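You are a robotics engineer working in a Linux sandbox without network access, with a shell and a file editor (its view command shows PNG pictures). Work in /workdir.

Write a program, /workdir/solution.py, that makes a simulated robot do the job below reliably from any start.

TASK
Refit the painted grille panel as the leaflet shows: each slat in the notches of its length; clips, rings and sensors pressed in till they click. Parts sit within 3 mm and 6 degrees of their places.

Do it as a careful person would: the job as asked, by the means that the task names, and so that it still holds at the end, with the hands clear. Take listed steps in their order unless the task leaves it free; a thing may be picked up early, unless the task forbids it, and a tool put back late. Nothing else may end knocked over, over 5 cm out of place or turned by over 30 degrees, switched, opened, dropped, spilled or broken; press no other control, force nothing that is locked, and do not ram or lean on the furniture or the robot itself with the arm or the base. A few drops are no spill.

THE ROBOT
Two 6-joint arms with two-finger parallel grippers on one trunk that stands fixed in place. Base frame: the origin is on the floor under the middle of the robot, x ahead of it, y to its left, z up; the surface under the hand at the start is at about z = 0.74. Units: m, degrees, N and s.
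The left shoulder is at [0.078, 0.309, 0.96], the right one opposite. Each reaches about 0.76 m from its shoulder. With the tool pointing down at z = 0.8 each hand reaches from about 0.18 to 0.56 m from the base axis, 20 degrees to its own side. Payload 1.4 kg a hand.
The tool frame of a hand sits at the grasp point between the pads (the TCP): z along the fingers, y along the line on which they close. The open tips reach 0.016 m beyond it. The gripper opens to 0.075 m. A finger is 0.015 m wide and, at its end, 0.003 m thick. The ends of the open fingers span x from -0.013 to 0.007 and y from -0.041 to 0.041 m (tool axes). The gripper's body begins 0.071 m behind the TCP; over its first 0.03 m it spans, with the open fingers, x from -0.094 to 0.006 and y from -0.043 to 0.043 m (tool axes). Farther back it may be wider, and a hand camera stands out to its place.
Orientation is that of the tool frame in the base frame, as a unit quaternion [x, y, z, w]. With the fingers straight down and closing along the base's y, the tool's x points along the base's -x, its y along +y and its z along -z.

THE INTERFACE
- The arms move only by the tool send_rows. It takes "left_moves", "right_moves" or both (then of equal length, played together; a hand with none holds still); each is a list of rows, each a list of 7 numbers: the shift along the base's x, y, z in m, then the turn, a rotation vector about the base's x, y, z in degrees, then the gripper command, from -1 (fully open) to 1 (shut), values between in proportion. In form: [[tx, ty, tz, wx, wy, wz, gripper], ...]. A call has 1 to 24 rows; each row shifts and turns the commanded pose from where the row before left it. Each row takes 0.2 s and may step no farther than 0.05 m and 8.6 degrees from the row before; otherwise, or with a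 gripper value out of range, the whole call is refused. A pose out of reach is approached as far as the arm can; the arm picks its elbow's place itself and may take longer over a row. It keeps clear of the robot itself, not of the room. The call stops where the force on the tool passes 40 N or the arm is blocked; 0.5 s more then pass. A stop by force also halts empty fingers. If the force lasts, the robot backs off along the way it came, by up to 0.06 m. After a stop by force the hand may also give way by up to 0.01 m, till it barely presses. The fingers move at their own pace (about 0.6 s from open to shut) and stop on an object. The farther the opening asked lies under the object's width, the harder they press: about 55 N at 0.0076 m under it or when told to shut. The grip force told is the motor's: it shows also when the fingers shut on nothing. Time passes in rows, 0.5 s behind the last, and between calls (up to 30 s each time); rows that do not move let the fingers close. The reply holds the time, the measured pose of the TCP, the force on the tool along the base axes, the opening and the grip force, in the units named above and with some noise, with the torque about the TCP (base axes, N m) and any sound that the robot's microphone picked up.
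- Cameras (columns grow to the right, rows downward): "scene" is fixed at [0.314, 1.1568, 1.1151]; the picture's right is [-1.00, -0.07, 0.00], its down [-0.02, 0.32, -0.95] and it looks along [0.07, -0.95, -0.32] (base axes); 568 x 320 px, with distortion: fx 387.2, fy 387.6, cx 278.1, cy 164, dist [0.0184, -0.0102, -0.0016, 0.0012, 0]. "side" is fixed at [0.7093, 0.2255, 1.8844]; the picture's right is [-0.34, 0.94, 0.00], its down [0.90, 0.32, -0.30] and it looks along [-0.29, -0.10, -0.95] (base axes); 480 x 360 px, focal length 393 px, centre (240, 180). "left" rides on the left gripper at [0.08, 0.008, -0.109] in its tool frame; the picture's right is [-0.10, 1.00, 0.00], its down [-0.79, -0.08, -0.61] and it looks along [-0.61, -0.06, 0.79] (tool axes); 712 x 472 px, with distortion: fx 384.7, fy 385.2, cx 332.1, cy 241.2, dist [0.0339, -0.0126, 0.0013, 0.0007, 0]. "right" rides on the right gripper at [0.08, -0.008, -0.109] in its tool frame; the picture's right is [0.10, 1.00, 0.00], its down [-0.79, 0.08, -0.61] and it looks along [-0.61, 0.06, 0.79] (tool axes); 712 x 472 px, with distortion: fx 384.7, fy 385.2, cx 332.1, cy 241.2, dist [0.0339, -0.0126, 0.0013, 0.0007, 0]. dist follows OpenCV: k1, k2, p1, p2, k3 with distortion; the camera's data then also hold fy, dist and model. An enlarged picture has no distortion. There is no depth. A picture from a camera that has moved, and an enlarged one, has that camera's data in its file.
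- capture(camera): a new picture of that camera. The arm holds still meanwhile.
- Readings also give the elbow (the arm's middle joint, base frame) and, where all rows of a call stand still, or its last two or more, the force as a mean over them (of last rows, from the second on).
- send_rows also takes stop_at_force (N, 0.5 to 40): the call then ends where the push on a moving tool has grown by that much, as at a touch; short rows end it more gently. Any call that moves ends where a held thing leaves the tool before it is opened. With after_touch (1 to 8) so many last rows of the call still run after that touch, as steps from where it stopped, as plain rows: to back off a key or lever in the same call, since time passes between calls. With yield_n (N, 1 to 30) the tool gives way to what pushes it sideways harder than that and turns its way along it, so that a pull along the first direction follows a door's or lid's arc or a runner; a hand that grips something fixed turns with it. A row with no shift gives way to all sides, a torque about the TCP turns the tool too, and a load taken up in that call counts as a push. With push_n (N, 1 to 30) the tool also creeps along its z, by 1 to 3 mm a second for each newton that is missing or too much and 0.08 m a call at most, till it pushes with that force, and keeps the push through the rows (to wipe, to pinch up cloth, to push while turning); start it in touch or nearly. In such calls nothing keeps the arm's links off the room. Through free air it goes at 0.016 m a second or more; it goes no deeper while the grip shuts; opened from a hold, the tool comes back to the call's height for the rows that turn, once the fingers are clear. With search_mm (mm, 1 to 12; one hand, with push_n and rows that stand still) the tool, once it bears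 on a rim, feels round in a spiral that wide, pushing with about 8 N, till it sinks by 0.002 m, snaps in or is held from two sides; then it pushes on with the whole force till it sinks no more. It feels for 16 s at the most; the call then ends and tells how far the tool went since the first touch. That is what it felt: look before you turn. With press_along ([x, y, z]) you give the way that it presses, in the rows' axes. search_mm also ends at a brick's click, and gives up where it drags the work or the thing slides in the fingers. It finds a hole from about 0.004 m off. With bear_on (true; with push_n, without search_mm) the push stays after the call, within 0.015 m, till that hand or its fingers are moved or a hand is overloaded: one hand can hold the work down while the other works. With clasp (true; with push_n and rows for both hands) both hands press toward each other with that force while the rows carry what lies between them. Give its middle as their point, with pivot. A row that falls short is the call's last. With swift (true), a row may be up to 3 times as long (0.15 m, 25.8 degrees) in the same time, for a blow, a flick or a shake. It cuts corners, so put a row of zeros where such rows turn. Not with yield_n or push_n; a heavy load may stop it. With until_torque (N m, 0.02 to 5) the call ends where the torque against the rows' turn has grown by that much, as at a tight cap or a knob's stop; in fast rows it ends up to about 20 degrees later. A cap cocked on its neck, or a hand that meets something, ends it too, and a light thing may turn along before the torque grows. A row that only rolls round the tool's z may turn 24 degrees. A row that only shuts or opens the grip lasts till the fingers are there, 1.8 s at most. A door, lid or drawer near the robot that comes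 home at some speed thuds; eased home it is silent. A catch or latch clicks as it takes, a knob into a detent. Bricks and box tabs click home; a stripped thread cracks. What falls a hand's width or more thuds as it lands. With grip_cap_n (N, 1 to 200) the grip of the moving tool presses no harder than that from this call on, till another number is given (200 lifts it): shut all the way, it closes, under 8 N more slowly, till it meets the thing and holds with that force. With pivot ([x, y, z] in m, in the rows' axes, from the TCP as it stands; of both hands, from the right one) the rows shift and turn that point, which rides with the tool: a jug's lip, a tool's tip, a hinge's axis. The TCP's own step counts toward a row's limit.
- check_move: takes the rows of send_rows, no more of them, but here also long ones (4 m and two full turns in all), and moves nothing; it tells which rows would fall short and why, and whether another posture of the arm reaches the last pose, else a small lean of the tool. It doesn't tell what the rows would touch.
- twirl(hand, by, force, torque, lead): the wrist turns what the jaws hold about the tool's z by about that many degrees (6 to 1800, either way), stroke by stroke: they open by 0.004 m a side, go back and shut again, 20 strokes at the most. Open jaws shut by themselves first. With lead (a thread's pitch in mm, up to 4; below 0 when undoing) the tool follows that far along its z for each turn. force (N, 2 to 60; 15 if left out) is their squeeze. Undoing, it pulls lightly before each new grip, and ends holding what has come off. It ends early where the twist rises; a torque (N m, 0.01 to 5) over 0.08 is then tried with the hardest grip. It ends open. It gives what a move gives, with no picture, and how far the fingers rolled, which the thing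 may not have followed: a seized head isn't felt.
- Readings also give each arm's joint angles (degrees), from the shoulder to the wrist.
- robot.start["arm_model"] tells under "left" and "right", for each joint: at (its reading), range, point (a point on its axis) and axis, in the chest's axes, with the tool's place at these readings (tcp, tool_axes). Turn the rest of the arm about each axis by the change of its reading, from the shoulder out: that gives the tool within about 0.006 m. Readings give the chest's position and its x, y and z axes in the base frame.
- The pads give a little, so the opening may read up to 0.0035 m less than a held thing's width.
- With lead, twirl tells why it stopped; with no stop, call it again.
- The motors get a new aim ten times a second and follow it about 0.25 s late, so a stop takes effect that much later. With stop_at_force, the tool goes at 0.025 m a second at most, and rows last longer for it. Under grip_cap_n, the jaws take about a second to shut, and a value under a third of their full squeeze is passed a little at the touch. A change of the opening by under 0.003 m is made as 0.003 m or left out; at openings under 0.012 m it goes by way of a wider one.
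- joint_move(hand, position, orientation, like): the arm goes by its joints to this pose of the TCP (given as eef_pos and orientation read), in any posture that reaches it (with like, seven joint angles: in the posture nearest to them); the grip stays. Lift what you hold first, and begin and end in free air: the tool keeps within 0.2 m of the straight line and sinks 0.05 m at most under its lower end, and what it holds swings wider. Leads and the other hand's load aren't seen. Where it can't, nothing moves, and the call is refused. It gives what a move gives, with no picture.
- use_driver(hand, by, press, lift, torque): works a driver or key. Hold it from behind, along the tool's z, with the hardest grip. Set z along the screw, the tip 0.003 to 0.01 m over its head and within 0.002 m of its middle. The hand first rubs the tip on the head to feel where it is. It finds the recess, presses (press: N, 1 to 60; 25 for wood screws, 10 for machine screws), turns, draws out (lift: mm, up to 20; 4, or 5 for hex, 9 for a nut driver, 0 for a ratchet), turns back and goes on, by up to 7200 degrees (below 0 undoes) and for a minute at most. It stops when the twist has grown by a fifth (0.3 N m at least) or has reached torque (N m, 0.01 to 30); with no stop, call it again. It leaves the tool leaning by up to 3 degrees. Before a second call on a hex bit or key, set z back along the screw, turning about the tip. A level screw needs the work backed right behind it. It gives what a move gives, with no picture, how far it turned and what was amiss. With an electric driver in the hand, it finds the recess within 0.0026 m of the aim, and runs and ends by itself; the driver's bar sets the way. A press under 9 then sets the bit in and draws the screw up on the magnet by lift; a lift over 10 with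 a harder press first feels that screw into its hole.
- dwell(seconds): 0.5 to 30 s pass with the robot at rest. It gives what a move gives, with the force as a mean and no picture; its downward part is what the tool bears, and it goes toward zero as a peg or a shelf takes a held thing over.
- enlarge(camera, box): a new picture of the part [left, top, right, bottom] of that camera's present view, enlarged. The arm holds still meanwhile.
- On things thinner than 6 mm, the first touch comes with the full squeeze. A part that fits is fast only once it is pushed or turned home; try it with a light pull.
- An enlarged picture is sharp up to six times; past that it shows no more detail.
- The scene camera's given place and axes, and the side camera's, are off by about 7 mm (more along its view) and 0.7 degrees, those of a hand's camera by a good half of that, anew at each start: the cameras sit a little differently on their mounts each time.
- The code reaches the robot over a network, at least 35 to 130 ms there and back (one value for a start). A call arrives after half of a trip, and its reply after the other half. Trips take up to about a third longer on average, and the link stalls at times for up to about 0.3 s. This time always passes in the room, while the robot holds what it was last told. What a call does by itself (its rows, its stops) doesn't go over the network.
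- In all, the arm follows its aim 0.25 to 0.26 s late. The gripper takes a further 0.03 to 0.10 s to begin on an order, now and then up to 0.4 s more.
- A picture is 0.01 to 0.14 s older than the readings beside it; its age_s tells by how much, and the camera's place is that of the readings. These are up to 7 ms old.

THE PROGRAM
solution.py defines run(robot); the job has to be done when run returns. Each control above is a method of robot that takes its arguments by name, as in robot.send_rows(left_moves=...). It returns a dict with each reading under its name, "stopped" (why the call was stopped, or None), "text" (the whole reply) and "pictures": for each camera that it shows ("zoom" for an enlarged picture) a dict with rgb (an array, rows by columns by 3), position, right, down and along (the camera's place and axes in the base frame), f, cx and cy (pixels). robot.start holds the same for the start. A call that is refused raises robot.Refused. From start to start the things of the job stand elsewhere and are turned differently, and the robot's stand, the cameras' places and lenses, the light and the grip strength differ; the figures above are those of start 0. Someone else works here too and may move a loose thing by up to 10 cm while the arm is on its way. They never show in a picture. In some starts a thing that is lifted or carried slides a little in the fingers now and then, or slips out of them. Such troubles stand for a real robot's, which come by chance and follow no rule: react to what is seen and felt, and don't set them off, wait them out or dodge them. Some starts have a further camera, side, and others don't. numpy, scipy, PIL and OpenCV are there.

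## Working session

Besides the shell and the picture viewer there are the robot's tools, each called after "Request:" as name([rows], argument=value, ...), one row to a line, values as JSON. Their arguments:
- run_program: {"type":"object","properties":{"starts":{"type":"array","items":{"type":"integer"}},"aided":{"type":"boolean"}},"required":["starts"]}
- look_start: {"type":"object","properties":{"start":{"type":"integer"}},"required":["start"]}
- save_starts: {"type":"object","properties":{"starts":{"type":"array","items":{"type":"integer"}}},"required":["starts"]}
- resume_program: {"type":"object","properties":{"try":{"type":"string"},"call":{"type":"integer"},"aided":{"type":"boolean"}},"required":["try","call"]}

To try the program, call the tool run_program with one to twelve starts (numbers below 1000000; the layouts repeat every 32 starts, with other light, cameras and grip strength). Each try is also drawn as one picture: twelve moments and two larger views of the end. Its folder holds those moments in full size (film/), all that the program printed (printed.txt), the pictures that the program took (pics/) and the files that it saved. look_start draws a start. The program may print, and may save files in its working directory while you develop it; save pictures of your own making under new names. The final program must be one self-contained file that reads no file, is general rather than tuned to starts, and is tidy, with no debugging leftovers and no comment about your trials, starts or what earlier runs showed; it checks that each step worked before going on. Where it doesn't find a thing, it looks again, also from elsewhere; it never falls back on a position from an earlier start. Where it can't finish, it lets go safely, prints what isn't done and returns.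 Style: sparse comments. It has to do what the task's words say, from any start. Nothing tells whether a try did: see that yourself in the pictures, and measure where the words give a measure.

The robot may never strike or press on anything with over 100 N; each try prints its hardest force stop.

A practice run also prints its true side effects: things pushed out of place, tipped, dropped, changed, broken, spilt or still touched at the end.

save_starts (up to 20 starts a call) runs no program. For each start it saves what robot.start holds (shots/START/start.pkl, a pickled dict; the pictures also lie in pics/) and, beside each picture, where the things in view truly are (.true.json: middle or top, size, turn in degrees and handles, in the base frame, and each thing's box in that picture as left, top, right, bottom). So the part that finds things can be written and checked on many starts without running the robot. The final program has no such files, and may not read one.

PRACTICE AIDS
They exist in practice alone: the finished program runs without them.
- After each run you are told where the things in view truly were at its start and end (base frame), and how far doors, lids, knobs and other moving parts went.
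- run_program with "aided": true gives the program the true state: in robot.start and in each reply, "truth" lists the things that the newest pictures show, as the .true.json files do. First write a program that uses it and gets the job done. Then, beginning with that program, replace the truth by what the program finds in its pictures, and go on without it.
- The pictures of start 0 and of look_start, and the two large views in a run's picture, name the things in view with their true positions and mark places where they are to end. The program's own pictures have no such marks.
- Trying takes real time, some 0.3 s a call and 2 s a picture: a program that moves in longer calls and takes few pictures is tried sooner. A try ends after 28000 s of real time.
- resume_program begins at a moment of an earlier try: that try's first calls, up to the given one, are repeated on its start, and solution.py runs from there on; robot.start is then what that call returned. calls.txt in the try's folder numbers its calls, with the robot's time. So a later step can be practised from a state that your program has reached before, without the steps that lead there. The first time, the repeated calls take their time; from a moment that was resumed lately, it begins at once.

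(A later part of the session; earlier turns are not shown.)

```bash
cd /workdir && cat src/i_hands.py
```

```text
# ---------------------------------------------------------------- taking and putting parts

AIMS = grid(span(7 * MM, 0.5 * MM), span(7 * MM, 0.5 * MM))

# Stages of laying a long part in (mm and degrees): rows, the first end's height, the slant, that end's shifts along and aside, the swing.
INTO_NOTCH = np.array([(0, 14, 4.5, 19, 4, 0), (3, 4.5, 4.5, 19, 4, 0), (5, 4.5, 4.5, 7, 4, 0), (11, 4.5, 4.5, 3, -12, 0),
                       (4, 2, 4.5, -4, 0, 0), (2, 2, 4.5, -4, 0, 0)])
ONTO_BOSS = np.array([(0, 8, 9, -3, 0, 0), (5, 4.3, 9, -3, 0.9, 0), (3, 3.7, 9, -2, -1.3, 0), (3, 3.3, 9, -1, 1.4, 0),
                      (3, 2.9, 9, 0, -1.6, 0), (3, 2.5, 9, 1.3, 1.7, 0), (3, 2, 9, 2.6, -1.9, 0), (4, 1.5, 9, 4, 0.5, 0)])
LOWERING = np.array([(4, 0.5, 3.6, 0, 0, 0), (3, 0, 3.2, 0, 0, 0.6), (4, 0, 2.7, 0, 0, -0.8), (4, -0.5, 2.2, 0, 0, 1),
                     (5, -1, 1.6, 0, 0, -1.5), (8, -1, 1, 0, 0, 2.4), (12, -1, 0.3, 0, 0, -3.5), (14, -1, -0.5, 0, 0, 4),
                     (8, -1.5, -1.2, 0, 0, 0), (4, -3, 0, 0, 0, 0)])


def row_by_row(stages):
    times = np.cumsum(stages[:, 0])
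    return np.array([np.interp(np.arange(times[0], times[-1] + 1), times, column) for column in stages[:, 1:].T]).T


def way_out(tool, height):
    """The tool's pose once it has risen, along its pads, till the fingertips are at this height."""
    up = unit(UP - tool[:3, 1] * tool[2, 1])
    return shift(*up * (height - apply(tool, TIP_CORNERS)[:, 2].min())) @ tool


def enters(tips):
    """How likely a part whose tip comes down at each of tips is to enter a seat that lies at each of AIMS."""
    return 1 / (1 + (np.linalg.norm(tips[..., None, :] - AIMS, axis=-1) / (1.4 * MM)) ** 6)


class Hands(Bench):
    def others(self, part):
        return self.fixtures() + self.placed(part)

    def refute(self, part, why="isn't where it was"):
        self.refuted.append(part)
        raise Gone(part, why)

    def identify(self, part, kinds):
        """Tells a slat's length from a view that shows both of its ends, or else from three that agree."""
        views, votes, doubted = [], [], False
        for _ in range(4):
            corners = part.middle + apply(spin(heading(part.T[:3, 0])), grid((-0.15, 0.15), (-0.02, 0.02), [0]))
            views.append(self.view_of(corners, 0.27, unlike=views))
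            best, *rest = sorted((fit_resting(views[-1], kind, part.T, self.others(part), 10 * MM) for kind in kinds), key=lambda seen: -seen.score)
            note("identify", [(s.kind.name, round(s.score, 2), round(s.sight, 2)) for s in [best] + rest])
            keep("ident%d" % _REC.n, (pack(views[-1]), best.kind.name, best.T))
            if best.score < (0.4 if doubted else 0.15):
                self.refute(part)
            if best.score < 0.4:
                doubted = True
                continue
            part.kind, part.T = best.kind, raised(best.T, part.T[2, 3] - best.T[2, 3])
            votes.append(best.kind)
            if best.sight > 0.97 and (votes == [best.kind] * max(len(votes), 3) or all(best.score > 1.12 * other.score for other in rest)):
                return
        self.refute(part, "can't be told from the others")

    def spot(self, arm, part):
        """Measures a resting part from close by. Its apparent size mends the hand's height, and tells which way up a flat one lies."""
        view, kind, others = self.look(arm), part.kind, self.others(part)
        rise = (1.5 if kind.round else 0.3 if view.located or kind in SLATS or part.T[2, 2] < 0 else 2) * MM
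        seen = fit_resting(view, kind, part.T, others, 12 * MM, rise, any_way=False)
        if seen.score < 0.6:
            seen = fit_resting(view, kind, part.T, others, (24 if kind.round and not view.located else 12) * MM, rise)
        note("spot", kind.name, round(seen.score, 2), getattr(seen, "dev", ""), "moved", ((seen.middle - part.middle) / MM).round(1), view.located)
        keep("spot%d" % _REC.n, (pack(view), kind.name, seen.T, part.T))
        if kind in (TRIM, RING) and self.fallen and not part.astray:
            over = part.T @ shift(*kind.shape.middle) @ UPSIDE_DOWN @ shift(*-kind.shape.middle)
            other = fit_resting(view, kind, over, others, 12 * MM, (0.3 if over[2, 2] < 0 else 2) * MM)
            note("  other way up", round(other.score, 2))
            if other.score > max(seen.score + 0.15, 0.6):
                part.T = raised(other.T, part.middle[2] - other.middle[2])
                raise Trouble(f"a {kind.name} lies the other way up")
        leeway = 0.15 if part.score > 0.55 and self.refutations(part) else 0.1 if part.astray or kind in SLATS else 0
        if seen.edges < 0.5 - leeway or seen.score < 0.25 - leeway:
            arm.failures.append(arm.tool)
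            self.refute(part)
        higher = seen.middle[2] - part.middle[2]
        part.T, part.score = raised(seen.T, -higher), max(seen.score, part.score)
        arm.error[2] -= higher

    def approach(self, arm, part, prices):
        """Brings the open hand over a part, and returns the pose to grip at."""
        G, own = grips(part.kind)
        limit = np.inf
        for look in range(4):
            if prices is None:
                cost, poses, openings = seizings(arm, part, self.relief())
            else:
                cost, poses, openings = takings(arm, part.kind, part.T, G, self.relief())
                cost = cost + own + prices
            if not cost.min() < limit:
                break
            limit = min(limit, cost.min() + 5)
            k = (cost + look * np.linalg.norm(gap(arm.tool, poses)[:, 3:], axis=1) / (5 * DEG)).argmin()
            hover = way_out(poses[k], max(part.corners[:, 2].max() + 14 * MM, TALLEST + 3 * MM))
            miss = gap(arm.tool, hover)
            note("take", arm.side, part.kind.name, "cost", round(cost[k], 1), "tilt", attitude(poses[k]), "miss", (miss / UNITS).round(1))
            if look and norm(miss[:3]) < 14 * MM and norm(miss[3:]) < 12 * DEG:
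                if openings[k] != arm.opening:
                    arm.grip(openings[k])
                arm.settle(hover, 1.2 * MM, tries=2)
                return poses[k]
            self.travel(arm, hover, openings[k])
            self.spot(arm, part)
        arm.failures.append(arm.tool)
        raise Trouble(f"a {part.kind.name} can't be reached as planned")

    def take(self, arm, part, prices=None):
        """Lifts a part. prices: what each of its usual grips will cost afterwards; without them any grip will do."""
        goal = self.approach(arm, part, prices)
        hover, opening = arm.tool, arm.opening
        least, most = (0.6 * opening - 7 * MM, opening - 6 * MM) if prices is None else part.kind.width + np.array([-4.5, 0.4]) * MM
        blocked = arm.move(goal, pace=10 * MM) or gap(goal, arm.tool)[2] > 6 * MM
        if not blocked:
            arm.settle(goal, 1.0 * MM, tries=2)
            note("at part", (gap(arm.tool, goal) / UNITS).round(1))
            arm.grip(0)
            note("gripped", round(arm.width / MM, 1))
            if part.kind is TRIM and arm.width > most + 1.5 * MM:
                # The pads have caught its plate, so the hand is lower than reckoned.
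                arm.grip(opening)
                arm.error[2] -= 3.5 * MM
                arm.settle(goal, 1.0 * MM, tries=2)
                arm.grip(0)
                note("gripped again", round(arm.width / MM, 1))
        if blocked or not least < arm.width < most:
            arm.grip(opening)
            arm.withdraw(hover)
            arm.failures.append(goal)
            raise Gone(part, "wasn't gripped")
        hold = inv(arm.tool) @ part.T
        hold = hold if prices is None and part.kind.round else squared(part.kind, hold)
        arm.load, arm.hold, arm.origin, part.lifted = part, hold, arm.tool, True
        if prices is None or part.astray:
            with contextlib.suppress(Trouble):
                arm.origin = self.room_for(arm, part, hold, arm.tool @ hold)
        arm.move(raised(arm.tool, 25 * MM), pace=10 * MM)
        self.check_hold(arm, first=True)

    def check_hold(self, arm, first=False):
        """Measures how the part lies in the hand. Returns whether the panel showed where the hand is."""
        view, part = self.look(arm), arm.load
        tool = view.T @ inv(arm.mount)
        pads, start = apply(tool, PADS), tool @ arm.hold
        if part.kind.round:
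            sigma = np.array([1.5 * MM, 0.5 * MM, 1.2 * MM, 0.7 * DEG, 2 * DEG, 0.7 * DEG])
        else:
            sigma = np.array([1.0 * MM, 0.4 * MM, 0.3 * MM, 0.4 * DEG, 0.2 * DEG, 0.5 * DEG])
        swivel = 8 if part.kind.round else 1 if part.kind in SLATS else 4
        tight, loose = scatter(tool, sigma * (1 if first else 0.5)), scatter(tool, (4 * MM, 0.6 * MM, 3 * MM, DEG, swivel * DEG, DEG))
        fit = refine([view], part.shape, start, tight, pads, self.others(part))
        if fit.score < 0.6:
            better = max(fit.score + 0.2, 0.55)
            for cov, least in ((scatter(tool, sigma), 0), (loose, 45 if part.kind in SLATS else 20)):
                slid = pin_down([view], part.shape, start, cov, pads, self.others(part), 0.9, guesses=loose)
                note("SLID?", round(fit.score, 2), fit.count, round(slid.score, 2), slid.count)
                if slid.score > better and slid.count > max(0.6 * fit.count, least):
                    fit, better = slid, slid.score + 0.1
        note("hold", round(fit.score, 2), fit.count, (gap(shift(*PADS), inv(tool) @ fit.T @ inv(arm.hold) @ shift(*PADS)) / UNITS).round(1), "width", round(arm.width / MM, 1), view.located)
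        keep("hold%d" % _REC.n, (pack(view), part.kind.name, fit.T, start))
        if fit.score < 0.33:
            arm.failures.append(arm.origin)
            raise Trouble(f"a {part.kind.name} lies askew in the fingers")
        part.T, arm.hold = fit.T, inv(tool) @ fit.T
        tell(self, part)  # dev
        return view.located

    def present(self, arm, place, posed, dip=0):
        """Brings the held part to posed(its pose at place), and returns that pose at place, dipped by so many degrees at most."""
        part, target = arm.load, None
        relief = self.relief(part)
        for look in range(4):
            if target is None or np.isinf(berth(arm, raised(target, 3.5 * MM)[None] @ inv(arm.hold), part.kind.width + 4 * MM, relief)[0]):
                cost, poses = puttings(arm, part.kind, raised(place, 2.5 * MM), inv(arm.hold)[None], relief, span(dip, 3))
                note("put", round(cost[0], 1), attitude(poses[0]))
                if np.isinf(cost[0]):
                    arm.failures.append(arm.origin)
                    raise Trouble(f"a {part.kind.name} can't be put in place with this hold")
                target = poses[0] @ arm.hold
                target[:3, 3] = place[:3, 3]
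            goal = posed(target) @ inv(arm.hold)
            miss = gap(arm.tool, goal)
            note("present", "miss", (miss / UNITS).round(1))
            if look and norm(miss[:3]) < 6 * MM and norm(miss[3:]) < 3 * DEG:
                break
            if norm(miss[:3]) < 20 * MM and norm(miss[3:]) < 15 * DEG:
                arm.move(goal)
            else:
                self.travel(arm, goal)
            if not self.check_hold(arm) and any(place is seat for seat in part.kind.seats):
                arm.move(raised(goal, 35 * MM))
                self.look(arm)
                arm.move(posed(target) @ inv(arm.hold))
        return target

    def lay_in(self, arm, seat):
        """A long part goes in slanted, first with the end under the camera. A slat's end slides along the window's edge till its
        notch catches it, a trim's is rocked onto its boss. The other end is swung while it sinks, till it drops."""
        part, kind = arm.load, arm.load.kind
        inset, entering = (6, INTO_NOTCH) if kind in SLATS else (12.25, ONTO_BOSS)
        end = shift(kind.ends[1, 0] + inset * MM)

        def posed(target, height, slant, along, aside, swing):
            return target @ end @ shift(along * MM, aside * MM, height * MM) @ spin(swing * DEG) @ turn(1, -slant * DEG) @ inv(end)

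        for sweep, offset in ((1, 0), (1.4, 0), (1.4, 2), (1.4, -2), (1.7, 0)):
            target = self.present(arm, seat, lambda target: raised(posed(target, *entering[0, 1:]), 4 * MM))
            stages = entering * (1, 1, 1, 1, sweep * np.sign(target[0, 1]), 1) + (0, 0, 0, 0, offset, 0)
            poses = [posed(target, *stance) @ inv(arm.hold) for stance in row_by_row(stages)]
            arm.move(raised(poses[0], 2 * MM))
            arm.settle(poses[0], 1.0 * MM, lever=0.12, tries=3)
            stopped = arm.trace(poses)
            along, aside, height = (inv(target @ end) @ part.T @ end)[:3, 3] / MM
            note("ENTERED", kind.name, np.round((along, aside, height), 1), (gap(poses[-1], arm.tool) / UNITS).round(1), arm.force)
            tell(self, arm.load)  # dev
            if not stopped and (kind is TRIM or max(abs(along), height) < 5.6):
                stages = np.vstack([stages[-1], LOWERING + np.array([0, 0, 0, along - 3, aside, 0]) * (kind in SLATS)])
                poses = [posed(target, *stance) @ inv(arm.hold) for stance in row_by_row(stages)]
                stopped = arm.trace(poses)
                note("HEIGHT", kind.name, round(gap(target @ inv(arm.hold), arm.tool)[2] / MM, 1), (gap(target, arm.load.T) / UNITS).round(1), arm.force)
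                tell(self, arm.load)  # dev
                if not stopped and gap(target @ inv(arm.hold), arm.tool)[2] < 3 * MM and abs((inv(target) @ part.T)[0, 3]) < 7 * MM:
                    arm.trace([poses[-1], raised(arm.tool, -1 * MM)])
                    return
            arm.withdraw(raised(arm.tool, kind.entry + 8 * MM - gap(target @ inv(arm.hold), arm.tool)[2]))
        arm.failures.append(arm.tool)
        raise Trouble(f"a {kind.name} won't go in")

    def sink(self, arm, goal, heights):
        """Lowers the hand towards goal by stages, circling a little, for as long as it follows. Returns its height over goal."""
        s = np.linspace(0, 1, 9)
        circling = 0.9 * MM * np.sin(np.pi * s) * [np.cos(3 * np.pi * s), np.sin(3 * np.pi * s)]
        for high, low in zip(heights, heights[1:]):
            stopped = arm.trace(shift(*circling, high + s * (low - high)) @ goal)
            height = gap(goal, arm.tool)[2]
            note("    sink", round(low / MM, 1), (gap(goal, arm.tool) / UNITS).round(1), arm.force)
            if stopped or height > low + 2.6 * MM:
                break
        if not stopped and height > low + 1.5 * MM:
            arm.trace([raised(goal, low), raised(goal, height - 1 * MM)])
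        return height

    def feel_in(self, arm, seat):
        """A round part is dipped where it is likeliest to go in, given where earlier dips met the rim.
        The doubt is greatest along the camera's ray, and a tilted hand creeps ahead as it sinks."""
        kind = arm.load.kind
        untried = np.ones(len(AIMS))
        stages = np.linspace(kind.entry - 5 * MM, 0.5 * MM, 1 + int(np.ceil((kind.entry - 5.5 * MM) / (5 * MM))))
        axes, rim = [], kind.entry
        for dip in range(12):
            if dip % 3 == 0:
                target = self.present(arm, seat, lambda target: raised(target, rim + 7 * MM), dip=9)
                axes.append(arm.hold[:3, 2])
                if angle_between(axes[0], axes[-1]) > 6 * DEG:
                    raise Trouble(f"a {kind.name} has turned in the fingers")
                ray = unit(seat[:3, 3] - apply(arm.tool, arm.mount[:3, 3]))[:2]
                spread = np.linalg.cholesky((1.5 * MM) ** 2 * np.eye(2) + (3 * MM) ** 2 * np.outer(ray, ray))
                likely = (1 + (np.linalg.solve(spread, (AIMS + 1.2 * MM * arm.tool[:2, 2]).T) ** 2).sum(0)) ** -2
            aim = AIMS[(enters(AIMS) @ (likely * untried)).argmax()]
            goal = shift(*aim) @ target @ inv(arm.hold)
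            arm.move(raised(goal, rim + 3.5 * MM))
            arm.settle(raised(goal, rim + 2 * MM), 0.7 * MM, tries=3)
            untried *= 1 - 0.85 * enters(arm.load.T[:2, 3] - seat[:2, 3])
            note("  dip", dip, (aim / MM).round(1), (gap(goal, arm.tool) / UNITS).round(1))
            height = self.sink(arm, goal, [rim + 2 * MM, *stages])
            note("HEIGHT", kind.name, round(height / MM, 1))
            tell(self, arm.load)  # dev
            if height < 5 * MM:
                return
            rim = np.clip(height + 1 * MM, rim, kind.entry + 6 * MM)
            arm.withdraw(raised(arm.tool, max(rim + 3.5 * MM - height, 4.5 * MM)))
        arm.failures.append(arm.tool)
        raise Trouble(f"a {kind.name} won't go in")

    def reach_over(self, part):
        """Brings the fingertips of the better arm over a part. Returns that arm, its pose for touching the part, and its opening."""
        relief = self.relief(part)
        options = [(*pushings(arm, part, relief), arm) for arm in self.arms]
        cost, goal, opening, arm = min(options, key=lambda option: option[0] + (option[3].side in self.parked))
        note("push", arm.side, round(cost, 1), attitude(goal))
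        if np.isinf(cost):
            self.refute(part, "lies where it can't be touched")
        self.travel(arm, raised(goal, 22 * MM), opening)
        return arm, goal, opening

    def drag(self, part):
        """Slides a part out of a corner, under the fingertips."""
        arm, goal, _ = self.reach_over(part)
        before = part.middle
        self.spot(arm, part)
        relief, points = self.relief(part), apply(part.T, part.shape.points)
        steps = 40 * MM * spin(np.arange(12) * 30 * DEG)[:, :3, 0]
        crowding = sum((relief.height(points + share * steps[:, None], level) > points[:, 2].min() + 3 * MM).mean(1) / (1 + level)
                       for share in (0.15, 0.3, 0.6, 1) for level in (0, 2, 3))
        step = steps[(crowding + berth(arm, shift(*steps.T) @ goal, 0.0, relief) / 100).argmin()]
        arm.settle(shift(*part.middle - before) @ raised(goal, 5 * MM), MM, tries=2)
        arm.press(7)
        note("DRAG", (step / MM).round(), (gap(goal, arm.tool) / UNITS).round(1), arm.force)
        arm.move(shift(*step) @ arm.tool, pace=3 * MM, push_n=7, press_along=[0, 0, -1])
        note("dragged", (gap(goal, arm.tool) / UNITS).round(1), arm.force)
        arm.withdraw(raised(arm.tool, 25 * MM))

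    def push(self, part, force):
        """Presses with the fingertips on a part that stands in its seat. Returns whether it clicked."""
        arm, goal, opening = self.reach_over(part)
        hover = raised(goal, 22 * MM)
        if not self.sits(part, [self.look(arm)]):
            self.confirm(part)
            self.travel(arm, hover, opening)
            self.look(arm)
        arm.move(raised(goal, 10 * MM))
        arm.settle(raised(goal, 8 * MM), 0.8 * MM, tries=2)
        arm.clicked = False
        for _ in range(5):
            stopped = arm.press(force)
            note("  pushed", (gap(goal, arm.tool) / UNITS).round(1), arm.clicked, arm.force)
            if stopped or arm.clicked or arm.force[2] > force:
                break
        tell(self, part)  # dev
        arm.withdraw(hover)
        return arm.clicked

    def let_go(self, arm):
        part, arm.load = arm.load, None
        arm.grip(arm.width + 8.5 * MM)
        arm.withdraw(way_out(arm.tool, part.corners[:, 2].max() + 14 * MM))

    def free_places(self, part, rest, turns):
        """Poses on the table, among the parts' first places and in so many turns of 30 degrees, with room round the part."""
        relief = self.relief(part)
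        room = cv2.distanceTransform((relief.maps[0] == 0).astype(np.uint8), cv2.DIST_L2, 3) * MM
        points, places = grid(span(0.4, 0.02), span(0.6, 0.02)), []
        for T in spin(30 * DEG * np.arange(turns)) @ rest:
            outlines = points[:, None] + apply(T, part.shape.points)[:, :2]
            inside = (outlines @ self.table[:, :2].T + self.table[:, 2]).max((1, 2)) < 0
            clear = inside * room[tuple(((outlines - relief.LOW) / MM).astype(int).T)].min(0)
            enough = np.clip(0.7 * clear.max(), 12 * MM, (32 if part.kind.round else 18) * MM)
            places += [shift(x, y, TABLE) @ T for x, y in thinned(points[clear > enough], 24)]
        return np.reshape(places, (-1, 4, 4))

    def room_for(self, arm, part, hold, T):
        """The tool's pose for laying a part on a free place, with the same side up as at T."""
        poses = self.free_places(part, part.kind.grounded(pose(T[:3, :3])), 12) @ inv(hold)
        cost = berth(arm, raised(poses, 3 * MM), part.kind.width + 14 * MM, self.relief(part)) + np.abs(arm.reach(poses) - 0.36) / (40 * MM)
        if not np.isfinite(cost).any():
            raise Trouble(f"there is no room for a {part.kind.name}")
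        return poses[cost.argmin()]

    def hand_over(self, giver, taker):
        """Passes the held part to the other hand, in a grip with which that can lay it down the right way up."""
        part = giver.load
        cost, meet, grip = meeting(giver, taker, self.relief(part))
        note("meeting", round(cost, 1))
        if np.isinf(cost):
            giver.failures.append(giver.origin)
            raise Trouble(f"a {part.kind.name} can't be turned over")
        origin = self.room_for(taker, part, inv(grip), UPRIGHT)
        self.travel(giver, meet)
        giver.failures.append(meet)
        self.parked.discard(taker.side)
        self.follow(taker, part.T @ grip @ shift(0, 0, -BACK_OFF), min(part.kind.width + 24 * MM, OPEN))
        for distance, doubt in ((50 * MM, 1), (28 * MM, 0.4)):
            taker.move(part.T @ grip @ shift(0, 0, -distance), pace=15 * MM)
            view = taker.look()
            cov = np.diag([6 * MM * doubt] * 3 + [4 * DEG * doubt] * 3) ** 2
            fit = pin_down([view], part.shape, part.T, cov, part.middle, [(hand_shape(giver.width), giver.tool)], 0.9)
            note("offered", round(fit.score, 2), fit.count, (gap(part.T, fit.T) / UNITS).round(1))
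            keep("hold%d" % _REC.n, (pack(view), part.kind.name, fit.T, part.T))
            part.T = fit.T if fit.score > 0.45 else part.T
        if not taker.move(part.T @ grip, pace=10 * MM):
            taker.settle(part.T @ grip, 1.0 * MM, tries=2)
            taker.grip(0)
            note("taken over", round(taker.width / MM, 1))
        if not abs(taker.width - part.kind.width) < 5 * MM:
            taker.grip(part.kind.width + 24 * MM)
            taker.move(taker.tool @ shift(0, 0, -BACK_OFF), pace=15 * MM)
            raise Trouble(f"a {part.kind.name} wasn't taken over")
        giver.load = None
        taker.load, taker.hold, taker.origin = part, squared(part.kind, inv(taker.tool) @ part.T), origin
        giver.grip(giver.width + 16 * MM)
        giver.move(giver.tool @ shift(0, 0, -BACK_OFF / 2), pace=10 * MM)
        taker.move(taker.tool @ shift(0, 0, -BACK_OFF))

    def put_back(self, arm):
        """Lays the held part down where it was taken, or on the free place that was chosen for it."""
        part = arm.load
        self.travel(arm, raised(arm.origin, 30 * MM))
        sunk = max(TABLE - apply(arm.origin @ arm.hold, part.shape.hull)[:, 2].min(), 0)
        arm.move(raised(arm.origin, sunk + 4 * MM), pace=8 * MM)
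        arm.move(raised(arm.origin, sunk), pace=2 * MM)
        self.let_go(arm)
        raise Gone(part, "was put back")

    def lay_down(self, arm, place):
        part = arm.load
        target = self.present(arm, place, lambda target: raised(target, 20 * MM), dip=30 * part.kind.round)
        target = raised(target, TABLE - apply(target, part.shape.hull)[:, 2].min())
        arm.move(raised(target, 3 * MM) @ inv(arm.hold), pace=8 * MM)
        arm.move(raised(target, -1 * MM) @ inv(arm.hold), pace=2 * MM)
        note("  laid down", (gap(target, part.T) / UNITS).round(1), arm.force)
        self.let_go(arm)
        part.T, part.astray = place, False

    def sits(self, part, views):
        """Whether the views show the part in its seat, rather than on the rim or elsewhere."""
        kind, others = part.kind, self.others(part)
        sigma = (MM, MM, 2 * MM, 2 * DEG, 2 * DEG, DEG) if kind.round else (0.6 * MM, 0.6 * MM, MM, 0.5 * DEG, 0.3 * DEG, 0.3 * DEG)
        seated = refine(views, part.shape, part.T, scatter(part.T, sigma), None, others)
        sigma = (2 * MM, 2 * MM, 5 * MM, 5 * DEG, 5 * DEG, DEG) if kind.round else (2 * MM, 2 * MM, 4 * MM, 0.5 * DEG, 2 * DEG, 0.8 * DEG)
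        free = pin_down(views, part.shape, part.T, scatter(part.T, sigma), part.middle, others)
        best = free if free.score > seated.score + 0.06 else seated
        like = np.mean([likeness(view, part.shape, best.T, others)[0] for view in views])
        note("SITS", kind.name, [(round(f.score, 2), f.count, round(kind.apart(f.T, part.T) / MM, 1)) for f in (seated, free)], round(like, 2), [v.located for v in views])
        keep("seat%d" % _REC.n, (pack(views[-1]), kind.name, best.T, part.T, [pack(v) for v in views[:-1]], [(p.kind.name, p.T) for p in self.parts if p is not part]))
        tell(self, part)  # dev
        return best.score * like > (0.3 if kind in SLATS else 0.4) and kind.apart(best.T, part.T) < kind.entry / 2

    def confirm(self, part):
        """Looks at a part in its seat from two sides, and from a third if these leave a doubt."""
        views = []
        for _ in range(3):
            views.append(self.view_of(apply(part.T, 1.1 * part.shape.hull), 0.25, unlike=views, axis=part.T[:3, 0] * (not part.kind.round)))
            if len(views) > 1 and self.sits(part, views[-2:]):
                return
        raise Gone(part, "isn't in its seat")
```

```bash
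cd /workdir && cat src/d_search.py; sed -n 1,175p src/b_shapes.py
```

```text
# ---------------------------------------------------------------- finding things

def blueness(rgb):
    rgb = rgb.astype(np.float32)
    return np.clip(((rgb[..., 2] - rgb[..., 0]) / (rgb.mean(-1) + 20) - 0.1) / 0.25, 0, 1)


class Overhead:
    """A view redrawn as from straight above, on level planes. Columns run along x, rows along y."""

    def __init__(self, view, low, high, step):
        self.view, self.low, self.step = view, np.array(low), step
        self.x, self.y = np.meshgrid(*(np.arange(a, b, step, dtype=np.float32) for a, b in zip(low, high)))

    def layer(self, z):
        uv = self.view.project(np.dstack([self.x, self.y, np.full_like(self.x, z)])).astype(np.float32)
        return cv2.remap(self.view.rgb, uv, None, cv2.INTER_LINEAR, borderMode=cv2.BORDER_REPLICATE), self.view.sees(uv)


def sharpness(view, cameras, points, margin=20):
    """How well a camera like that of view would show level things at points from each pose, from 0 to 0.75."""
    local = apply(inv(cameras), points)
    uv = view.project(apply(view.T, local))
    rays = points - cameras[:, None, :3, 3]
    detail = view.f[0] * MM * -rays[..., 2] / (rays ** 2).sum(-1)
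    seen = view.inside(uv, margin) & view.sees(uv) & (local[..., 2] > 0.05)
    return (np.minimum(detail ** 2, 0.75) * seen).astype(np.float32)


def sight_panel(view, turns):
    """Where the panel is by its paint alone, and the share of the paint that shows there."""
    top = Overhead(view, (-0.45, -0.6), (0.45, 0.6), 4 * MM)
    rgb, seen = top.layer(0)
    paint = (blueness(rgb) - 0.4) * seen
    u, v = np.meshgrid(span(236, 4), span(236, 4))
    found = []
    for a in turns:
        x, y = u * np.cos(a) + v * np.sin(a), np.abs(v * np.cos(a) - u * np.sin(a))
        face = (np.abs(x) < 75) & (y < np.minimum(220, 231 + 0.55 * x)) & ((np.abs(x) > 53) | (y > 98 + x / 4)) & (np.hypot(x - 22, y - 181) > 21)
        match = cv2.filter2D(paint.astype(np.float32), -1, face / (0.6 * face.sum()), borderType=cv2.BORDER_CONSTANT)
        k = match.argmax()
        found.append((match.flat[k], shift(top.x.flat[k], top.y.flat[k]) @ spin(a)))
    return max(found, key=lambda item: item[0])


def fit_fingers(views, width):
    """The camera's true pose in the tool frame, from views that are placed in that frame."""
    hand, view = hand_shape(width), views[0]
    offsets = grid(span(14 * MM, 0.7 * MM), span(14 * MM, 0.7 * MM), span(8 * MM, 4 * MM)) @ view.T[:3, :3].T
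    poses = shift(*offsets.T)
    start = poses[edge_scores(view, hand, np.eye(4), poses).argmax()]
    fit = refine(views, hand, start, [5 * MM] * 3 + [0.25 * DEG] * 3, view.eye, rounds=((6, 3), (5, 2), (3, 1), (3, 0.6)), anchor=np.eye(4))
    return inv(fit.T) @ view.T, fit.score


def find_leaflet(view):
    steps = grid(span(0.1, 4 * MM), span(0.2, 5 * MM), [0], [0], [0], span(8 * DEG, 2 * DEG))
    others, fits = [(PANEL, np.eye(4))], []
    for yaw in (-17 * DEG, 0, 17 * DEG):
        T = shift(0.2, 0, TABLE) @ spin(yaw)
        poses = nudged(T, steps, T[:3, 3])
        T = poses[edge_scores(view, LEAFLET, T, poses, others, 3).argmax()]
        fits.append(refine([view], LEAFLET, T, (0.02, 0.02, 0.001, 0.002, 0.03, 0.1), T[:3, 3], others, ((8, 4), (5, 2), (3, 1))))
    best = max(fits, key=lambda fit: fit.score * (fit.count > 25))
    return best.T if best.score > 0.5 and best.count > 25 else None


class Evidence:
    """What several views show on level planes over a patch of table or panel: edges by direction, and tones."""

    STEP, LEVELS, RIM = 2 * MM, np.array([6, 11, 15, 21, 26]) * MM, 66
    DARK, LIGHT, WHITE, WOOD = 8, 9, 10, 11

    def __init__(self, views, low, high, ground, fixtures):
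        self.low, self.ground = np.array(low), ground
        self.cells = np.ceil((np.array(high) - low) / self.STEP / 4).astype(int) * 4
        sums = np.zeros((len(self.LEVELS), 13, *self.cells), np.uint16)
        coarse = self.low + self.STEP * (4 * grid(*(np.arange(n // 4) for n in self.cells)) + 1.5)
        coarse = np.c_[coarse, np.full(len(coarse), ground + 14 * MM)]
        scene = Scene(fixtures)
        for view in views:
            weight = 30 * sharpness(view, view.T[None], coarse, 3)[0]
            lit = np.nonzero(weight > 2)[0]
            if len(lit):
                weight[lit] *= scene.cast(view.eye, unit(coarse[lit] - view.eye))[0] > np.linalg.norm(coarse[lit] - view.eye, axis=1)
                self.gather(view, (weight * (weight > 2)).astype(np.uint16).reshape(self.cells // 4).repeat(4, 0).repeat(4, 1), sums)
        self.maps = np.zeros((len(self.LEVELS), 12, *(self.cells + 2 * self.RIM)), np.uint8)
        for level, layer in enumerate(sums):
            self.maps[level, :, self.RIM:-self.RIM, self.RIM:-self.RIM] = layer[:12] * (255 / np.maximum(layer[12], 1)).astype(np.float32)

    def gather(self, view, weights, sums):
        i, j = np.nonzero(weights)
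        points = np.c_[self.low + self.STEP * np.c_[i, j], np.full(len(i), self.ground + 14 * MM)]
        flow = [(view.project(points + step) - view.project(points)).astype(np.float32) for step in MM * np.eye(3)[:2]]
        index = [map_index((np.cos(a) * flow[0] + np.sin(a) * flow[1])[:, ::-1] * (-1, 1), np.zeros(1)) for a in np.arange(8) * np.pi / 8]
        for level, height in enumerate(self.LEVELS):
            points[:, 2] = self.ground + height
            uv = view.project(points)
            u, v = np.clip(uv + 0.5, 0, view.size - 1).astype(np.int32).T
            rgb = view.rgb[v, u].astype(np.float32)
            dark, wood = view.darkness(rgb), (rgb[:, 0] > 1.6 * rgb[:, 2] + 8) & (rgb[:, 0] > 0.6 * view.grey)
            layers = [edge_maps(view, 2)[k, v, u] / np.float32(255) for k in index] + [dark, (1 - dark) * (1 - blueness(rgb)), view.whiteness(rgb), wood, 1]
            weight = 8 * weights[i, j] * view.sees(uv)
            for channel, layer in enumerate(layers):
                sums[level, channel][i, j] += (layer * weight).astype(np.uint16)

    def spots(self, kind, rest, count):
        """The poses at which a part that rests like this suits the evidence best."""
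        x, y, z, direction, channel = template(kind, rest, self.ground == TABLE).T
        levels = np.abs(z[:, None] - self.LEVELS).argmin(1)
        best, best_yaw = np.zeros(self.cells, np.uint16), np.zeros(self.cells, np.float32)
        for yaw in yaws_of(kind, rest):
            channels = np.where(channel < 0, np.round((direction + yaw) * 8 / np.pi) % 8, channel).astype(int)
            i, j = np.round(apply(spin(yaw), np.c_[x, y, z])[:, :2] / self.STEP).astype(int).T + self.RIM
            total = np.zeros(self.cells, np.uint16)
            for level, k, a, b in zip(levels, channels, i, j):
                total += self.maps[level, k, a:a + self.cells[0], b:b + self.cells[1]]
            best_yaw[total > best] = yaw
            best = np.maximum(best, total)
        found = []
        while len(found) < count and best.max() > 0.45 * 255 * len(x):
            cell = np.array(np.unravel_index(best.argmax(), best.shape))
            T = shift(*(self.low + self.STEP * cell), self.ground) @ spin(best_yaw[tuple(cell)]) @ kind.rests[rest]
            found.append((best.max() / 255 / len(x), T))
            taken = cv2.convexHull(np.round((apply(T, kind.shape.hull)[:, :2] - self.low) / self.STEP).astype(np.int32)[:, ::-1].copy())
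            cv2.fillConvexPoly(best, taken, 0)
            cv2.polylines(best, [taken], True, 0, 5)
        return found

    def blocks(self):
        """Wooden things on the table, as boxes."""
        wood = cv2.morphologyEx((self.maps[2, self.WOOD] > 110).astype(np.uint8), cv2.MORPH_OPEN, np.ones((5, 5), np.uint8))
        found = []
        for contour in cv2.findContours(wood, cv2.RETR_EXTERNAL, cv2.CHAIN_APPROX_SIMPLE)[0]:
            if cv2.contourArea(contour) > 200:
                s = Shape()
                s.prism((self.low + self.STEP * (cv2.boxPoints(cv2.minAreaRect(contour))[:, ::-1] - self.RIM)) / MM, -30, -8)
                found.append((s.done(), np.eye(4)))
        return found


def yaws_of(kind, rest):
    if kind.round:
        return [0.0] if abs(kind.rests[rest][2, 2]) > 0.99 else np.arange(16) * np.pi / 8
    return np.arange(0, 180 if abs(kind.rests[rest][2, 2]) > 0.99 else 360, 2 if kind in SLATS else 3) * DEG


@functools.lru_cache(None)
def template(kind, rest, on_table):
    """A resting part from above: x, y, height, and an edge's direction or else the channel of a tone."""
    T = kind.rests[rest]
    above = View({"rgb": np.zeros((400, 400, 3)), "f": 1400, "cx": 200, "cy": 200}, shift(0, 0, 1) @ turn(0, np.pi))
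    points, tangents, _ = outline(above, kind.shape, T)
    level = (np.abs(tangents[:, 2]) < 0.5) & (points[:, 2] > 3 * MM)
    rows = [thinned(np.c_[points, np.arctan2(tangents[:, 1], tangents[:, 0]), np.full(len(points), -1)][level], 48)]
    size = np.abs(apply(T, kind.shape.hull)).max(0) + 7 * MM
    points = grid(span(size[0], 1.5 * MM), span(size[1], 1.5 * MM), [10 * MM])
    rays, scene = unit(points - above.eye), Scene([(kind.shape, T)])
    depth, tone, _ = scene.cast(above.eye, rays, -1.5 * MM)
    beside = (scene.cast(above.eye, rays, 4 * MM)[2] < 0) & (scene.cast(above.eye, rays, 7 * MM)[2] == 0)
    points[:, 2] = np.where(np.isfinite(depth), 1 - depth, 10 * MM)
    light = (beside, Evidence.LIGHT, 14) if on_table else (tone == CHROME, Evidence.LIGHT, 20)
    for where, channel, count in ((tone == DARK, Evidence.DARK, 24 if on_table else 10), (tone == WHITE, Evidence.WHITE, 24), light):
        rows.append(thinned(np.c_[points, np.zeros(len(points)), np.full(len(points), channel)][where], count))
    return np.vstack(rows)


def thinned(rows, count):
    """So many rows whose points lie far apart."""
    chosen, apart = [], np.ones(len(rows))
    for _ in range(min(count, len(rows))):
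        chosen.append(apart.argmax())
        apart = np.minimum(apart, np.linalg.norm(rows[:, :2] - rows[chosen[-1], :2], axis=1))
    return rows[chosen]


def fit_resting(view, kind, T, others, reach=6 * MM, rise=1.5 * MM, any_way=True):
    """A part that rests about at T, fitted to a view and scored. A round one that lies may point any way."""
    middle = apply(T, kind.shape.middle)
    axes = spin(0 if kind.round else heading(T[:3, 0]))[:3, :3]
    across = span(reach, 1.2 * MM)
    grazing = angle_between(view.eye - middle, UP) > 55 * DEG
    offsets = grid(across if kind.round else [0], across, span(3 * MM * grazing, 1.5 * MM)) @ axes.T
    lying = kind.round and abs(T[2, 2]) < 0.99
    fits = []
    for yaw in np.arange(8 if lying and any_way else 1) * np.pi / 4:
        start = moved(T, np.r_[0, 0, 0, 0, 0, yaw], middle)
        turns = span(16 * DEG, 8 * DEG) if lying else [0] if kind.round else span(reach / 0.12, 0.7 * DEG)
        poses = nudged(start, np.array([np.r_[offset, 0, 0, a] for offset in offsets for a in turns]), middle)
        scores = edge_scores(view, kind.shape, start, poses, others)
        if not kind.round:
            start = poses[scores.argmax()]
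            along = span((8 if kind in SLATS else 2) * reach, MM)
            poses = start @ shift(along)
            scores = edge_scores(view, kind.shape, start, poses, others) - 0.5 * np.abs(along)
        fits.append((scores.max(), poses[scores.argmax()]))
    best = Part(kind, T, 0.0)
    for _, start in sorted(fits, key=lambda item: -item[0])[:3]:
        level = 4 * DEG if lying else 0.4 * DEG
        fit = refine([view], kind.shape, start, (4 * MM, 4 * MM, rise, level, level, 10 * DEG), None, others)
        like, sight = likeness(view, kind.shape, fit.T, others)
        if fit.score * like > best.score:
            best.T, best.score, best.sight, best.edges = fit.T, fit.score * like, sight, fit.score
            best.dev = (round(fit.score, 2), round(float(like), 2), fit.count)  # dev
    return best


def overlap(a, b):
    outlines = [cv2.convexHull(part.corners[:, :2].astype(np.float32) * 1000) for part in (a, b)]
    return cv2.intersectConvexConvex(*outlines)[0] / min(map(cv2.contourArea, outlines))


def find_parts(views, evidence, families, others, fallen=()):
    """All parts of these families that the views may show on the table. Fallen kinds may lie in any way."""
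    jobs = []
    for family in families:
        kind = family[(len(family) - 1) // 2]
        for rest in range(len(kind.rests) if kind in fallen else 1):
            for _, T in evidence.spots(kind, rest, 3 * len(family) * len(kind.seats) + 2):
                if (np.abs(T[:2, 3]) < PANEL.hull[:, :2].max(0)).all():
                    continue
                corners = apply(T, kind.shape.hull)
                merits = np.array([np.sqrt(sharpness(view, view.T[None], corners, 6)[0]).mean() for view in views])
                jobs += [(k, family, T) for k in np.argsort(-merits)[:2] if merits[k] > 0.7 * merits.max() > 0]
    found = []
    for k, family, T in sorted(jobs, key=lambda job: job[0]):
        part = max((fit_resting(views[k], kind, T, others) for kind in family), key=lambda part: part.score)
        ray, sunk = part.middle - views[k].eye, evidence.ground - part.corners[:, 2].min()
        part.T = shift(*ray * sunk / ray[2]) @ part.T
        part.score *= min(part.sight + 0.15, 1) / (1 + (part.kind in fallen) * (sunk / (10 * MM)) ** 2)
        found.append(part)
    return [part for part in found if part.score > 0.35]


def distinct(parts):
    """The surest of parts that would lie in each other, the surest first."""
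    kept = []
    for part in sorted(parts, key=lambda part: -part.score):
        if all(overlap(part, other) < 0.3 or (part.astray or other.astray) and part.kind.width != other.kind.width for other in kept):
            kept.append(part)
    return kept


def along_rays(kind, T, eye):
    """Poses that look like T from eye, but lie higher, lower or aslant."""
    heights = np.arange(-30, 25, 3) * MM
    ends = apply(T, kind.ends)
    rays = (ends - eye) / (ends - eye)[:, 2:]
    if kind.round:
        height, a, b = grid(heights, span(30 * DEG, 15 * DEG), span(30 * DEG, 15 * DEG)).T
        steps = np.c_[np.outer(height, rays.mean(0)), a, b, 0 * a]
    else:
        lifted = ends + grid(heights, heights)[..., None] * rays
        steps = np.c_[lifted.mean(1) - ends.mean(0), np.cross(T[:3, 0], unit(lifted[:, 0] - lifted[:, 1]))]
    return nudged(T, steps, ends.mean(0))


def known_edges(view, things):
    """Where a view shows the edges of known things, and their normals."""
    rows = [image_edges(view, *outline(view, shape, T, things[:k] + things[k + 1:])[:2]) for k, (shape, T) in enumerate(things) if len(shape.edges)]
    return [np.vstack(column) for column in zip(*rows)]


def own_edges(view, shape, T, others, known):
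    """How clearly a view shows each edge point of a shape that isn't on an edge of a known thing."""
    points, tangents, signs = outline(view, shape, T, others)
    if not len(points):
        return []
    uv, normals = image_edges(view, points, tangents)
    offsets, strengths = view.edges_across(uv, normals, signs, 3)
    apart = uv[:, None] - known[0]
    shared = (np.abs((apart * known[1]).sum(2)) < 2) & (np.linalg.norm(apart, axis=2) < 12) & (np.abs(normals @ known[1].T) > 0.97)
    return ((np.abs(offsets) < 1.2) * strengths ** 2 / (strengths ** 2 + 9)).max(1)[~shared.any(1)]


def find_astray(views, kind, around, seats, others):
    """Parts that lie on the panel or on other things: sought in each view alone, then moved along its rays till all agree."""
    relief = Relief([(shape, T) for shape, T in others if shape not in (STAND, LEAFLET)])

    def likeliest(T, poses):
        scores = sum(edge_scores(view, kind.shape, T, poses) for view in views)
        return scores.max(), poses[scores.argmax()]

    def rests(T, play):
        points = apply(T, kind.shape.points)
        buried = np.mean(relief.height(points) > points[:, 2] + play) > 0.2
        return not buried and (relief.height(points, 3) - points[:, 2]).max() > -play and relief.height(points, 2).max() > TABLE

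    guesses = []
    for view in views:
        evidence = Evidence([view], around[:2] - 0.16, around[:2] + 0.16, 0.0, others[:1])
        for rest in range(len(kind.rests)):
            for _, T in evidence.spots(kind, rest, 10):
                score, T = likeliest(T, along_rays(kind, T, view.eye))
                guesses.append((score, T) if kind.round else likeliest(T, T @ shift(span(90 * MM, MM))))
    guesses = [T for _, T in sorted(guesses, key=lambda guess: -guess[0]) if rests(T, 6 * MM)]
    found, known = [], [known_edges(view, others) for view in views]
    cocked = [np.eye(4)] + [turn(axis, angle * DEG) for axis in (0, 1) for angle in (15, -15)] * kind.round
    near = [seat for seat in seats if norm(seat[:2, 3] - around[:2]) < 0.2]
    for T in near + [raised(seat, kind.entry / 2) @ tilt for seat in near for tilt in cocked] + guesses[:16]:
        cov = scatter(T, [3 * MM] * 3 + [8 * DEG] * 3 if kind.round else [4 * MM, 3 * MM, 3 * MM, 5 * DEG, 2 * DEG, 1.5 * DEG])
        fit = pin_down(views, kind.shape, T, cov, apply(T, kind.shape.middle), others, 0.7)
        if fit.count > 40 and (rests(fit.T, 3.5 * MM) or any(kind.apart(fit.T, seat) < kind.entry / 2 for seat in seats)):
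            like, sight = np.median([likeness(view, kind.shape, fit.T, others) for view in views], 0)
            own = np.concatenate([own_edges(view, kind.shape, fit.T, others, edges) for view, edges in zip(views, known)])
            likely = 0.85 if fit.T[2, 2] < -0.5 else 1
            if kind is CLIP:
                likely *= np.clip(0.6 + 2 * sum(contrast(view, kind.shape, fit.T, others) for view in views), 0.3, 1.25)
            found.append(Part(kind, fit.T, likely * own.sum() / (len(own) + 10) * np.sqrt(like) * min(sight + 0.5, 1), astray=True))
            found[-1].dev = (round(fit.score, 2), round(float(like), 2), fit.count, round(float(sight), 2), len(own), round(float(own.sum() / max(len(own), 1)), 2))  # dev
    return [part for part in found if part.score > 0.35]


# ---------------------------------------------------------------- shapes (given in mm)

PLAIN, DARK, WHITE, CHROME = range(4)
FACES = 20


def facets(corners):
    planes = ConvexHull(corners).equations
    planes = planes[np.unique(planes.round(5) + 0.0, axis=0, return_index=True)[1]]
    return planes[np.arange(FACES) % len(planes)]


class Shape:
    """Convex solids with a tone each, and points along the edges that a camera may see."""

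    def __init__(self):
        self.edges, self.corners, self.tones = [], [], []

    def solid(self, corners, tone=PLAIN):
        self.corners.append(np.array(corners, float) * MM)
        self.tones.append(tone)

    def prism(self, outline, low, high, tone=PLAIN):
        self.solid([(x, y, z) for x, y in outline for z in (low, high)], tone)

    def line(self, a, b, step, out=(0, 0, 0), bulge=0.0, margin=1.0):
        """With a bulge, this is the axis of a rounded edge, of which only the outline shows."""
        a, b = np.array(a, float), np.array(b, float)
        length = norm(b - a)
        count = max(int(round((length - 2 * margin) / step)), 1)
        for s in margin + (np.arange(count) + 0.5) * (length - 2 * margin) / count:
            self.edges.append(np.r_[(a + (b - a) * s / length) * MM, unit(b - a), out, bulge * MM])

    def circle(self, r, z, count, at=(0, 0), span=(0, 2 * np.pi)):
        for a in span[0] + (np.arange(count) + 0.5) * (span[1] - span[0]) / count:
            c, s = np.cos(a), np.sin(a)
            self.edges.append(np.r_[np.array([at[0] + r * c, at[1] + r * s, z]) * MM, -s, c, 0, 0, 0, 0, 0])

    def drum(self, r0, z0, r1, z1, tone, at=(0, 0)):
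        a = np.arange(16) * np.pi / 8
        self.solid([(at[0] + r * np.cos(b), at[1] + r * np.sin(b), z) for r, z in ((r0, z0), (r1, z1)) for b in a], tone)

    def flanks(self, r, z0, z1, step, at=(0, 0)):
        for side in (1, -1):
            self.line((*at, z0), (*at, z1), step, bulge=side * r, margin=0.5)

    def bar(self, x, y, z, tone, step, rounding=0.0, skip=()):
        self.solid(list(itertools.product(x, y, z)), tone)
        inner = np.array([x, y, z], float) + [rounding, -rounding]
        for axis in range(3):
            u, v = [k for k in range(3) if k != axis]
            for i, j in itertools.product((0, 1), (0, 1)):
                out = np.zeros(3)
                out[[u, v]] = 2 * i - 1, 2 * j - 1
                if any(out @ face > 0 for face in skip):
                    continue
                a = np.zeros(3)
                a[[u, v]] = inner[u, i], inner[v, j]
                b = a.copy()
                a[axis], b[axis] = inner[axis]
                self.line(a, b, step if norm(b - a) > 30 else 1.8, out, rounding, margin=0.5)

    def done(self):
        self.edges = np.array(self.edges).reshape(-1, 10)
        self.tones = np.array(self.tones)
        self.planes = np.array([facets(c) for c in self.corners])
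        self.middles = np.array([c.mean(0) for c in self.corners])
        self.radii = np.array([np.linalg.norm(c - c.mean(0), axis=1).max() for c in self.corners])
        self.hull = np.vstack(self.corners)
        self.hull = self.hull[ConvexHull(self.hull).vertices]
        self.middle = (self.hull.min(0) + self.hull.max(0)) / 2
        self.points = np.vstack([self.hull, self.edges[self.edges[:, 9] < 2.5 * MM, :3][::3]])
        return self


# The world's frame is the panel's: origin in the middle of its top face, x away from the robot, y to the left.
TABLE = -30 * MM
TALLEST = TABLE + 34 * MM
NOTCH_X = (-39, -13, 13, 39)
NOTCH_DEPTH = 10
BOSSES = [(x, side * (110 + x / 4)) for side in (1, -1) for x in (-57, 57)]
BOSS_HEIGHT = 6
FOG_HOLES = [(22, 181), (22, -181)]
SENSOR_HOLES = [(-44, 166), (-44, -166)]


def panel_shape():
    s = Shape()
    for side in (1, -1):
        def at(x, y, z=0):
            return x, side * (y + x / 4), z

        for z, step in ((0, 6), (-22, 18)):
            s.line((75, 0, z), (75, side * 203, z), step)
            s.line((-75, 0, z), (-75, side * 181, z), step)
            s.line((58, side * 220, z), (-14, side * 220, z), step * 0.6)
            s.line((-28, side * 215.64, z), (-65, side * 195.45, z), step * 0.6)
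        for x in (53, -53):
            s.line((x, 0, 0), at(x, 98), 6)
        walls = [-53] + [x + d for x in NOTCH_X for d in (-5.8, 5.8)] + [53]
        for a, b in zip(walls[::2], walls[1::2]):
            s.line(at(a, 98), at(b, 98), 3.5, margin=1.5)
            s.prism([at(x, y)[:2] for x in (a, b) for y in (98, 113)], -22, 0)
        for x in NOTCH_X:
            end = side * (110.8 + x / 4)
            s.line((x - 5.8, end, 0), (x + 5.8, end, 0), 3, margin=1.5)
            for wall in (x - 5.8, x + 5.8):
                s.line(at(wall, 98), (wall, end, 0), 3, margin=1.5)
        s.prism([at(x, y)[:2] for x in (-53, 53) for y in (98, 113)], -22, -NOTCH_DEPTH - 0.5, DARK)
        s.prism([at(-75, 112)[:2], at(75, 112)[:2], (75, side * 220), (-20, side * 220), (-75, side * 190)], -22, 0)
        s.prism([(side * x, y * (113 + side * x / 4)) for x in (53, 75) for y in (1, -1)], -22, 0)
    s.prism([(x, y * (98 + x / 4)) for x in (53, -53) for y in (1, -1)], -22, -19.5, DARK)
    s.prism([(x, y) for x in (91, -91) for y in (236, -236)], -30, -22)
    for x, y in ((80, 60), (80, -60), (-80, 60), (-80, -60), (0, 225), (0, -225)):
        dx, dy = (5, 12) if x else (12, 5)
        s.prism([(x + i * dx, y + j * dy) for i in (1, -1) for j in (1, -1)], -22, -12)
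    for xy in BOSSES:
        s.drum(5.8, 0, 5.8, BOSS_HEIGHT, DARK, xy)
        s.circle(5.8, 0, 10, xy)
        s.circle(5.6, BOSS_HEIGHT - 0.2, 10, xy)
    for xy in FOG_HOLES:
        s.circle(21.3, 0, 32, xy)
    for xy in SENSOR_HOLES:
        s.circle(8, 0, 16, xy)
    return s.done()


def slat_shape(half):
    s = Shape()
    cap = half - 16
    s.bar((-cap, cap), (-5, 5), (0, 18), DARK, 14, 0.8, skip=[UP])
    s.bar((-cap, cap), (-4.8, 4.8), (18, 22), CHROME, 14, 1.3, skip=[-UP])
    for side in (1, -1):
        s.bar(sorted((side * (cap - 2), side * half)), (-5, 5), (0, 10), DARK, 14, 0.8, skip=[(-side, 0, 0)])
        s.line((-cap, 5 * side, 18.4), (cap, 5 * side, 18.4), 14)
        s.line((side * cap, -5, 18.4), (side * cap, 5, 18.4), 1.6)
    return s.done()


def trim_shape():
    s = Shape()
    s.prism([(x * a, y * b) for x in (1, -1) for y in (1, -1) for a, b in ((71, 7.4), (67.4, 11))], 0, 6, CHROME)
    for side in (1, -1):
        for z in (0, 6):
            s.line((-65, side * 11, z), (65, side * 11, z), 6)
            s.line((side * 71, -5, z), (side * 71, 5, z), 3)
            s.circle(6.6, z, 16, (side * 58.75, 0))
    for k, (x, y) in enumerate(((1, 1), (-1, 1), (-1, -1), (1, -1))):
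        s.circle(6, 6, 2, (x * 65, y * 5), (k * np.pi / 2, (k + 1) * np.pi / 2))
    s.bar((-40, 40), (-8.75, 8.75), (6, 16), CHROME, 8, 2.0, skip=[-UP])
    return s.done()


def turned_shape(profile, tones, rims, flanks):
    """A body of revolution from (radius, height) pairs."""
    s = Shape()
    for (low, high), tone in zip(profile, tones):
        s.drum(*low, *high, tone)
    for r, z in rims:
        s.circle(r, z, int(np.clip(3 * r, 8, 36)))
    for r, low, high in flanks:
        s.flanks(r, low, high, 1.4 if r < 12 else 2.5)
    return s.done()


def clip_shape():
    return turned_shape([((1.8, 0), (3, 3)), ((3, 3), (3, 14)), ((9.5, 14), (9.5, 23.6)), ((9.5, 23.6), (7.7, 25))], [DARK] * 4,
                        [(1.8, 0), (3, 3), (9.5, 14), (9.5, 23.6), (7.7, 25)], [(3, 3, 14), (9.5, 14, 23.6)])


def fog_shape():
    return turned_shape([((19, 0), (20.4, 1.6)), ((20.4, 1.6), (20.4, 16)), ((24, 16), (24, 24.6)), ((24, 24.6), (22.4, 26.1)),
                         ((18.5, 26.1), (13, 31)), ((13, 31), (4, 34))], [DARK] * 4 + [CHROME] * 2,
```

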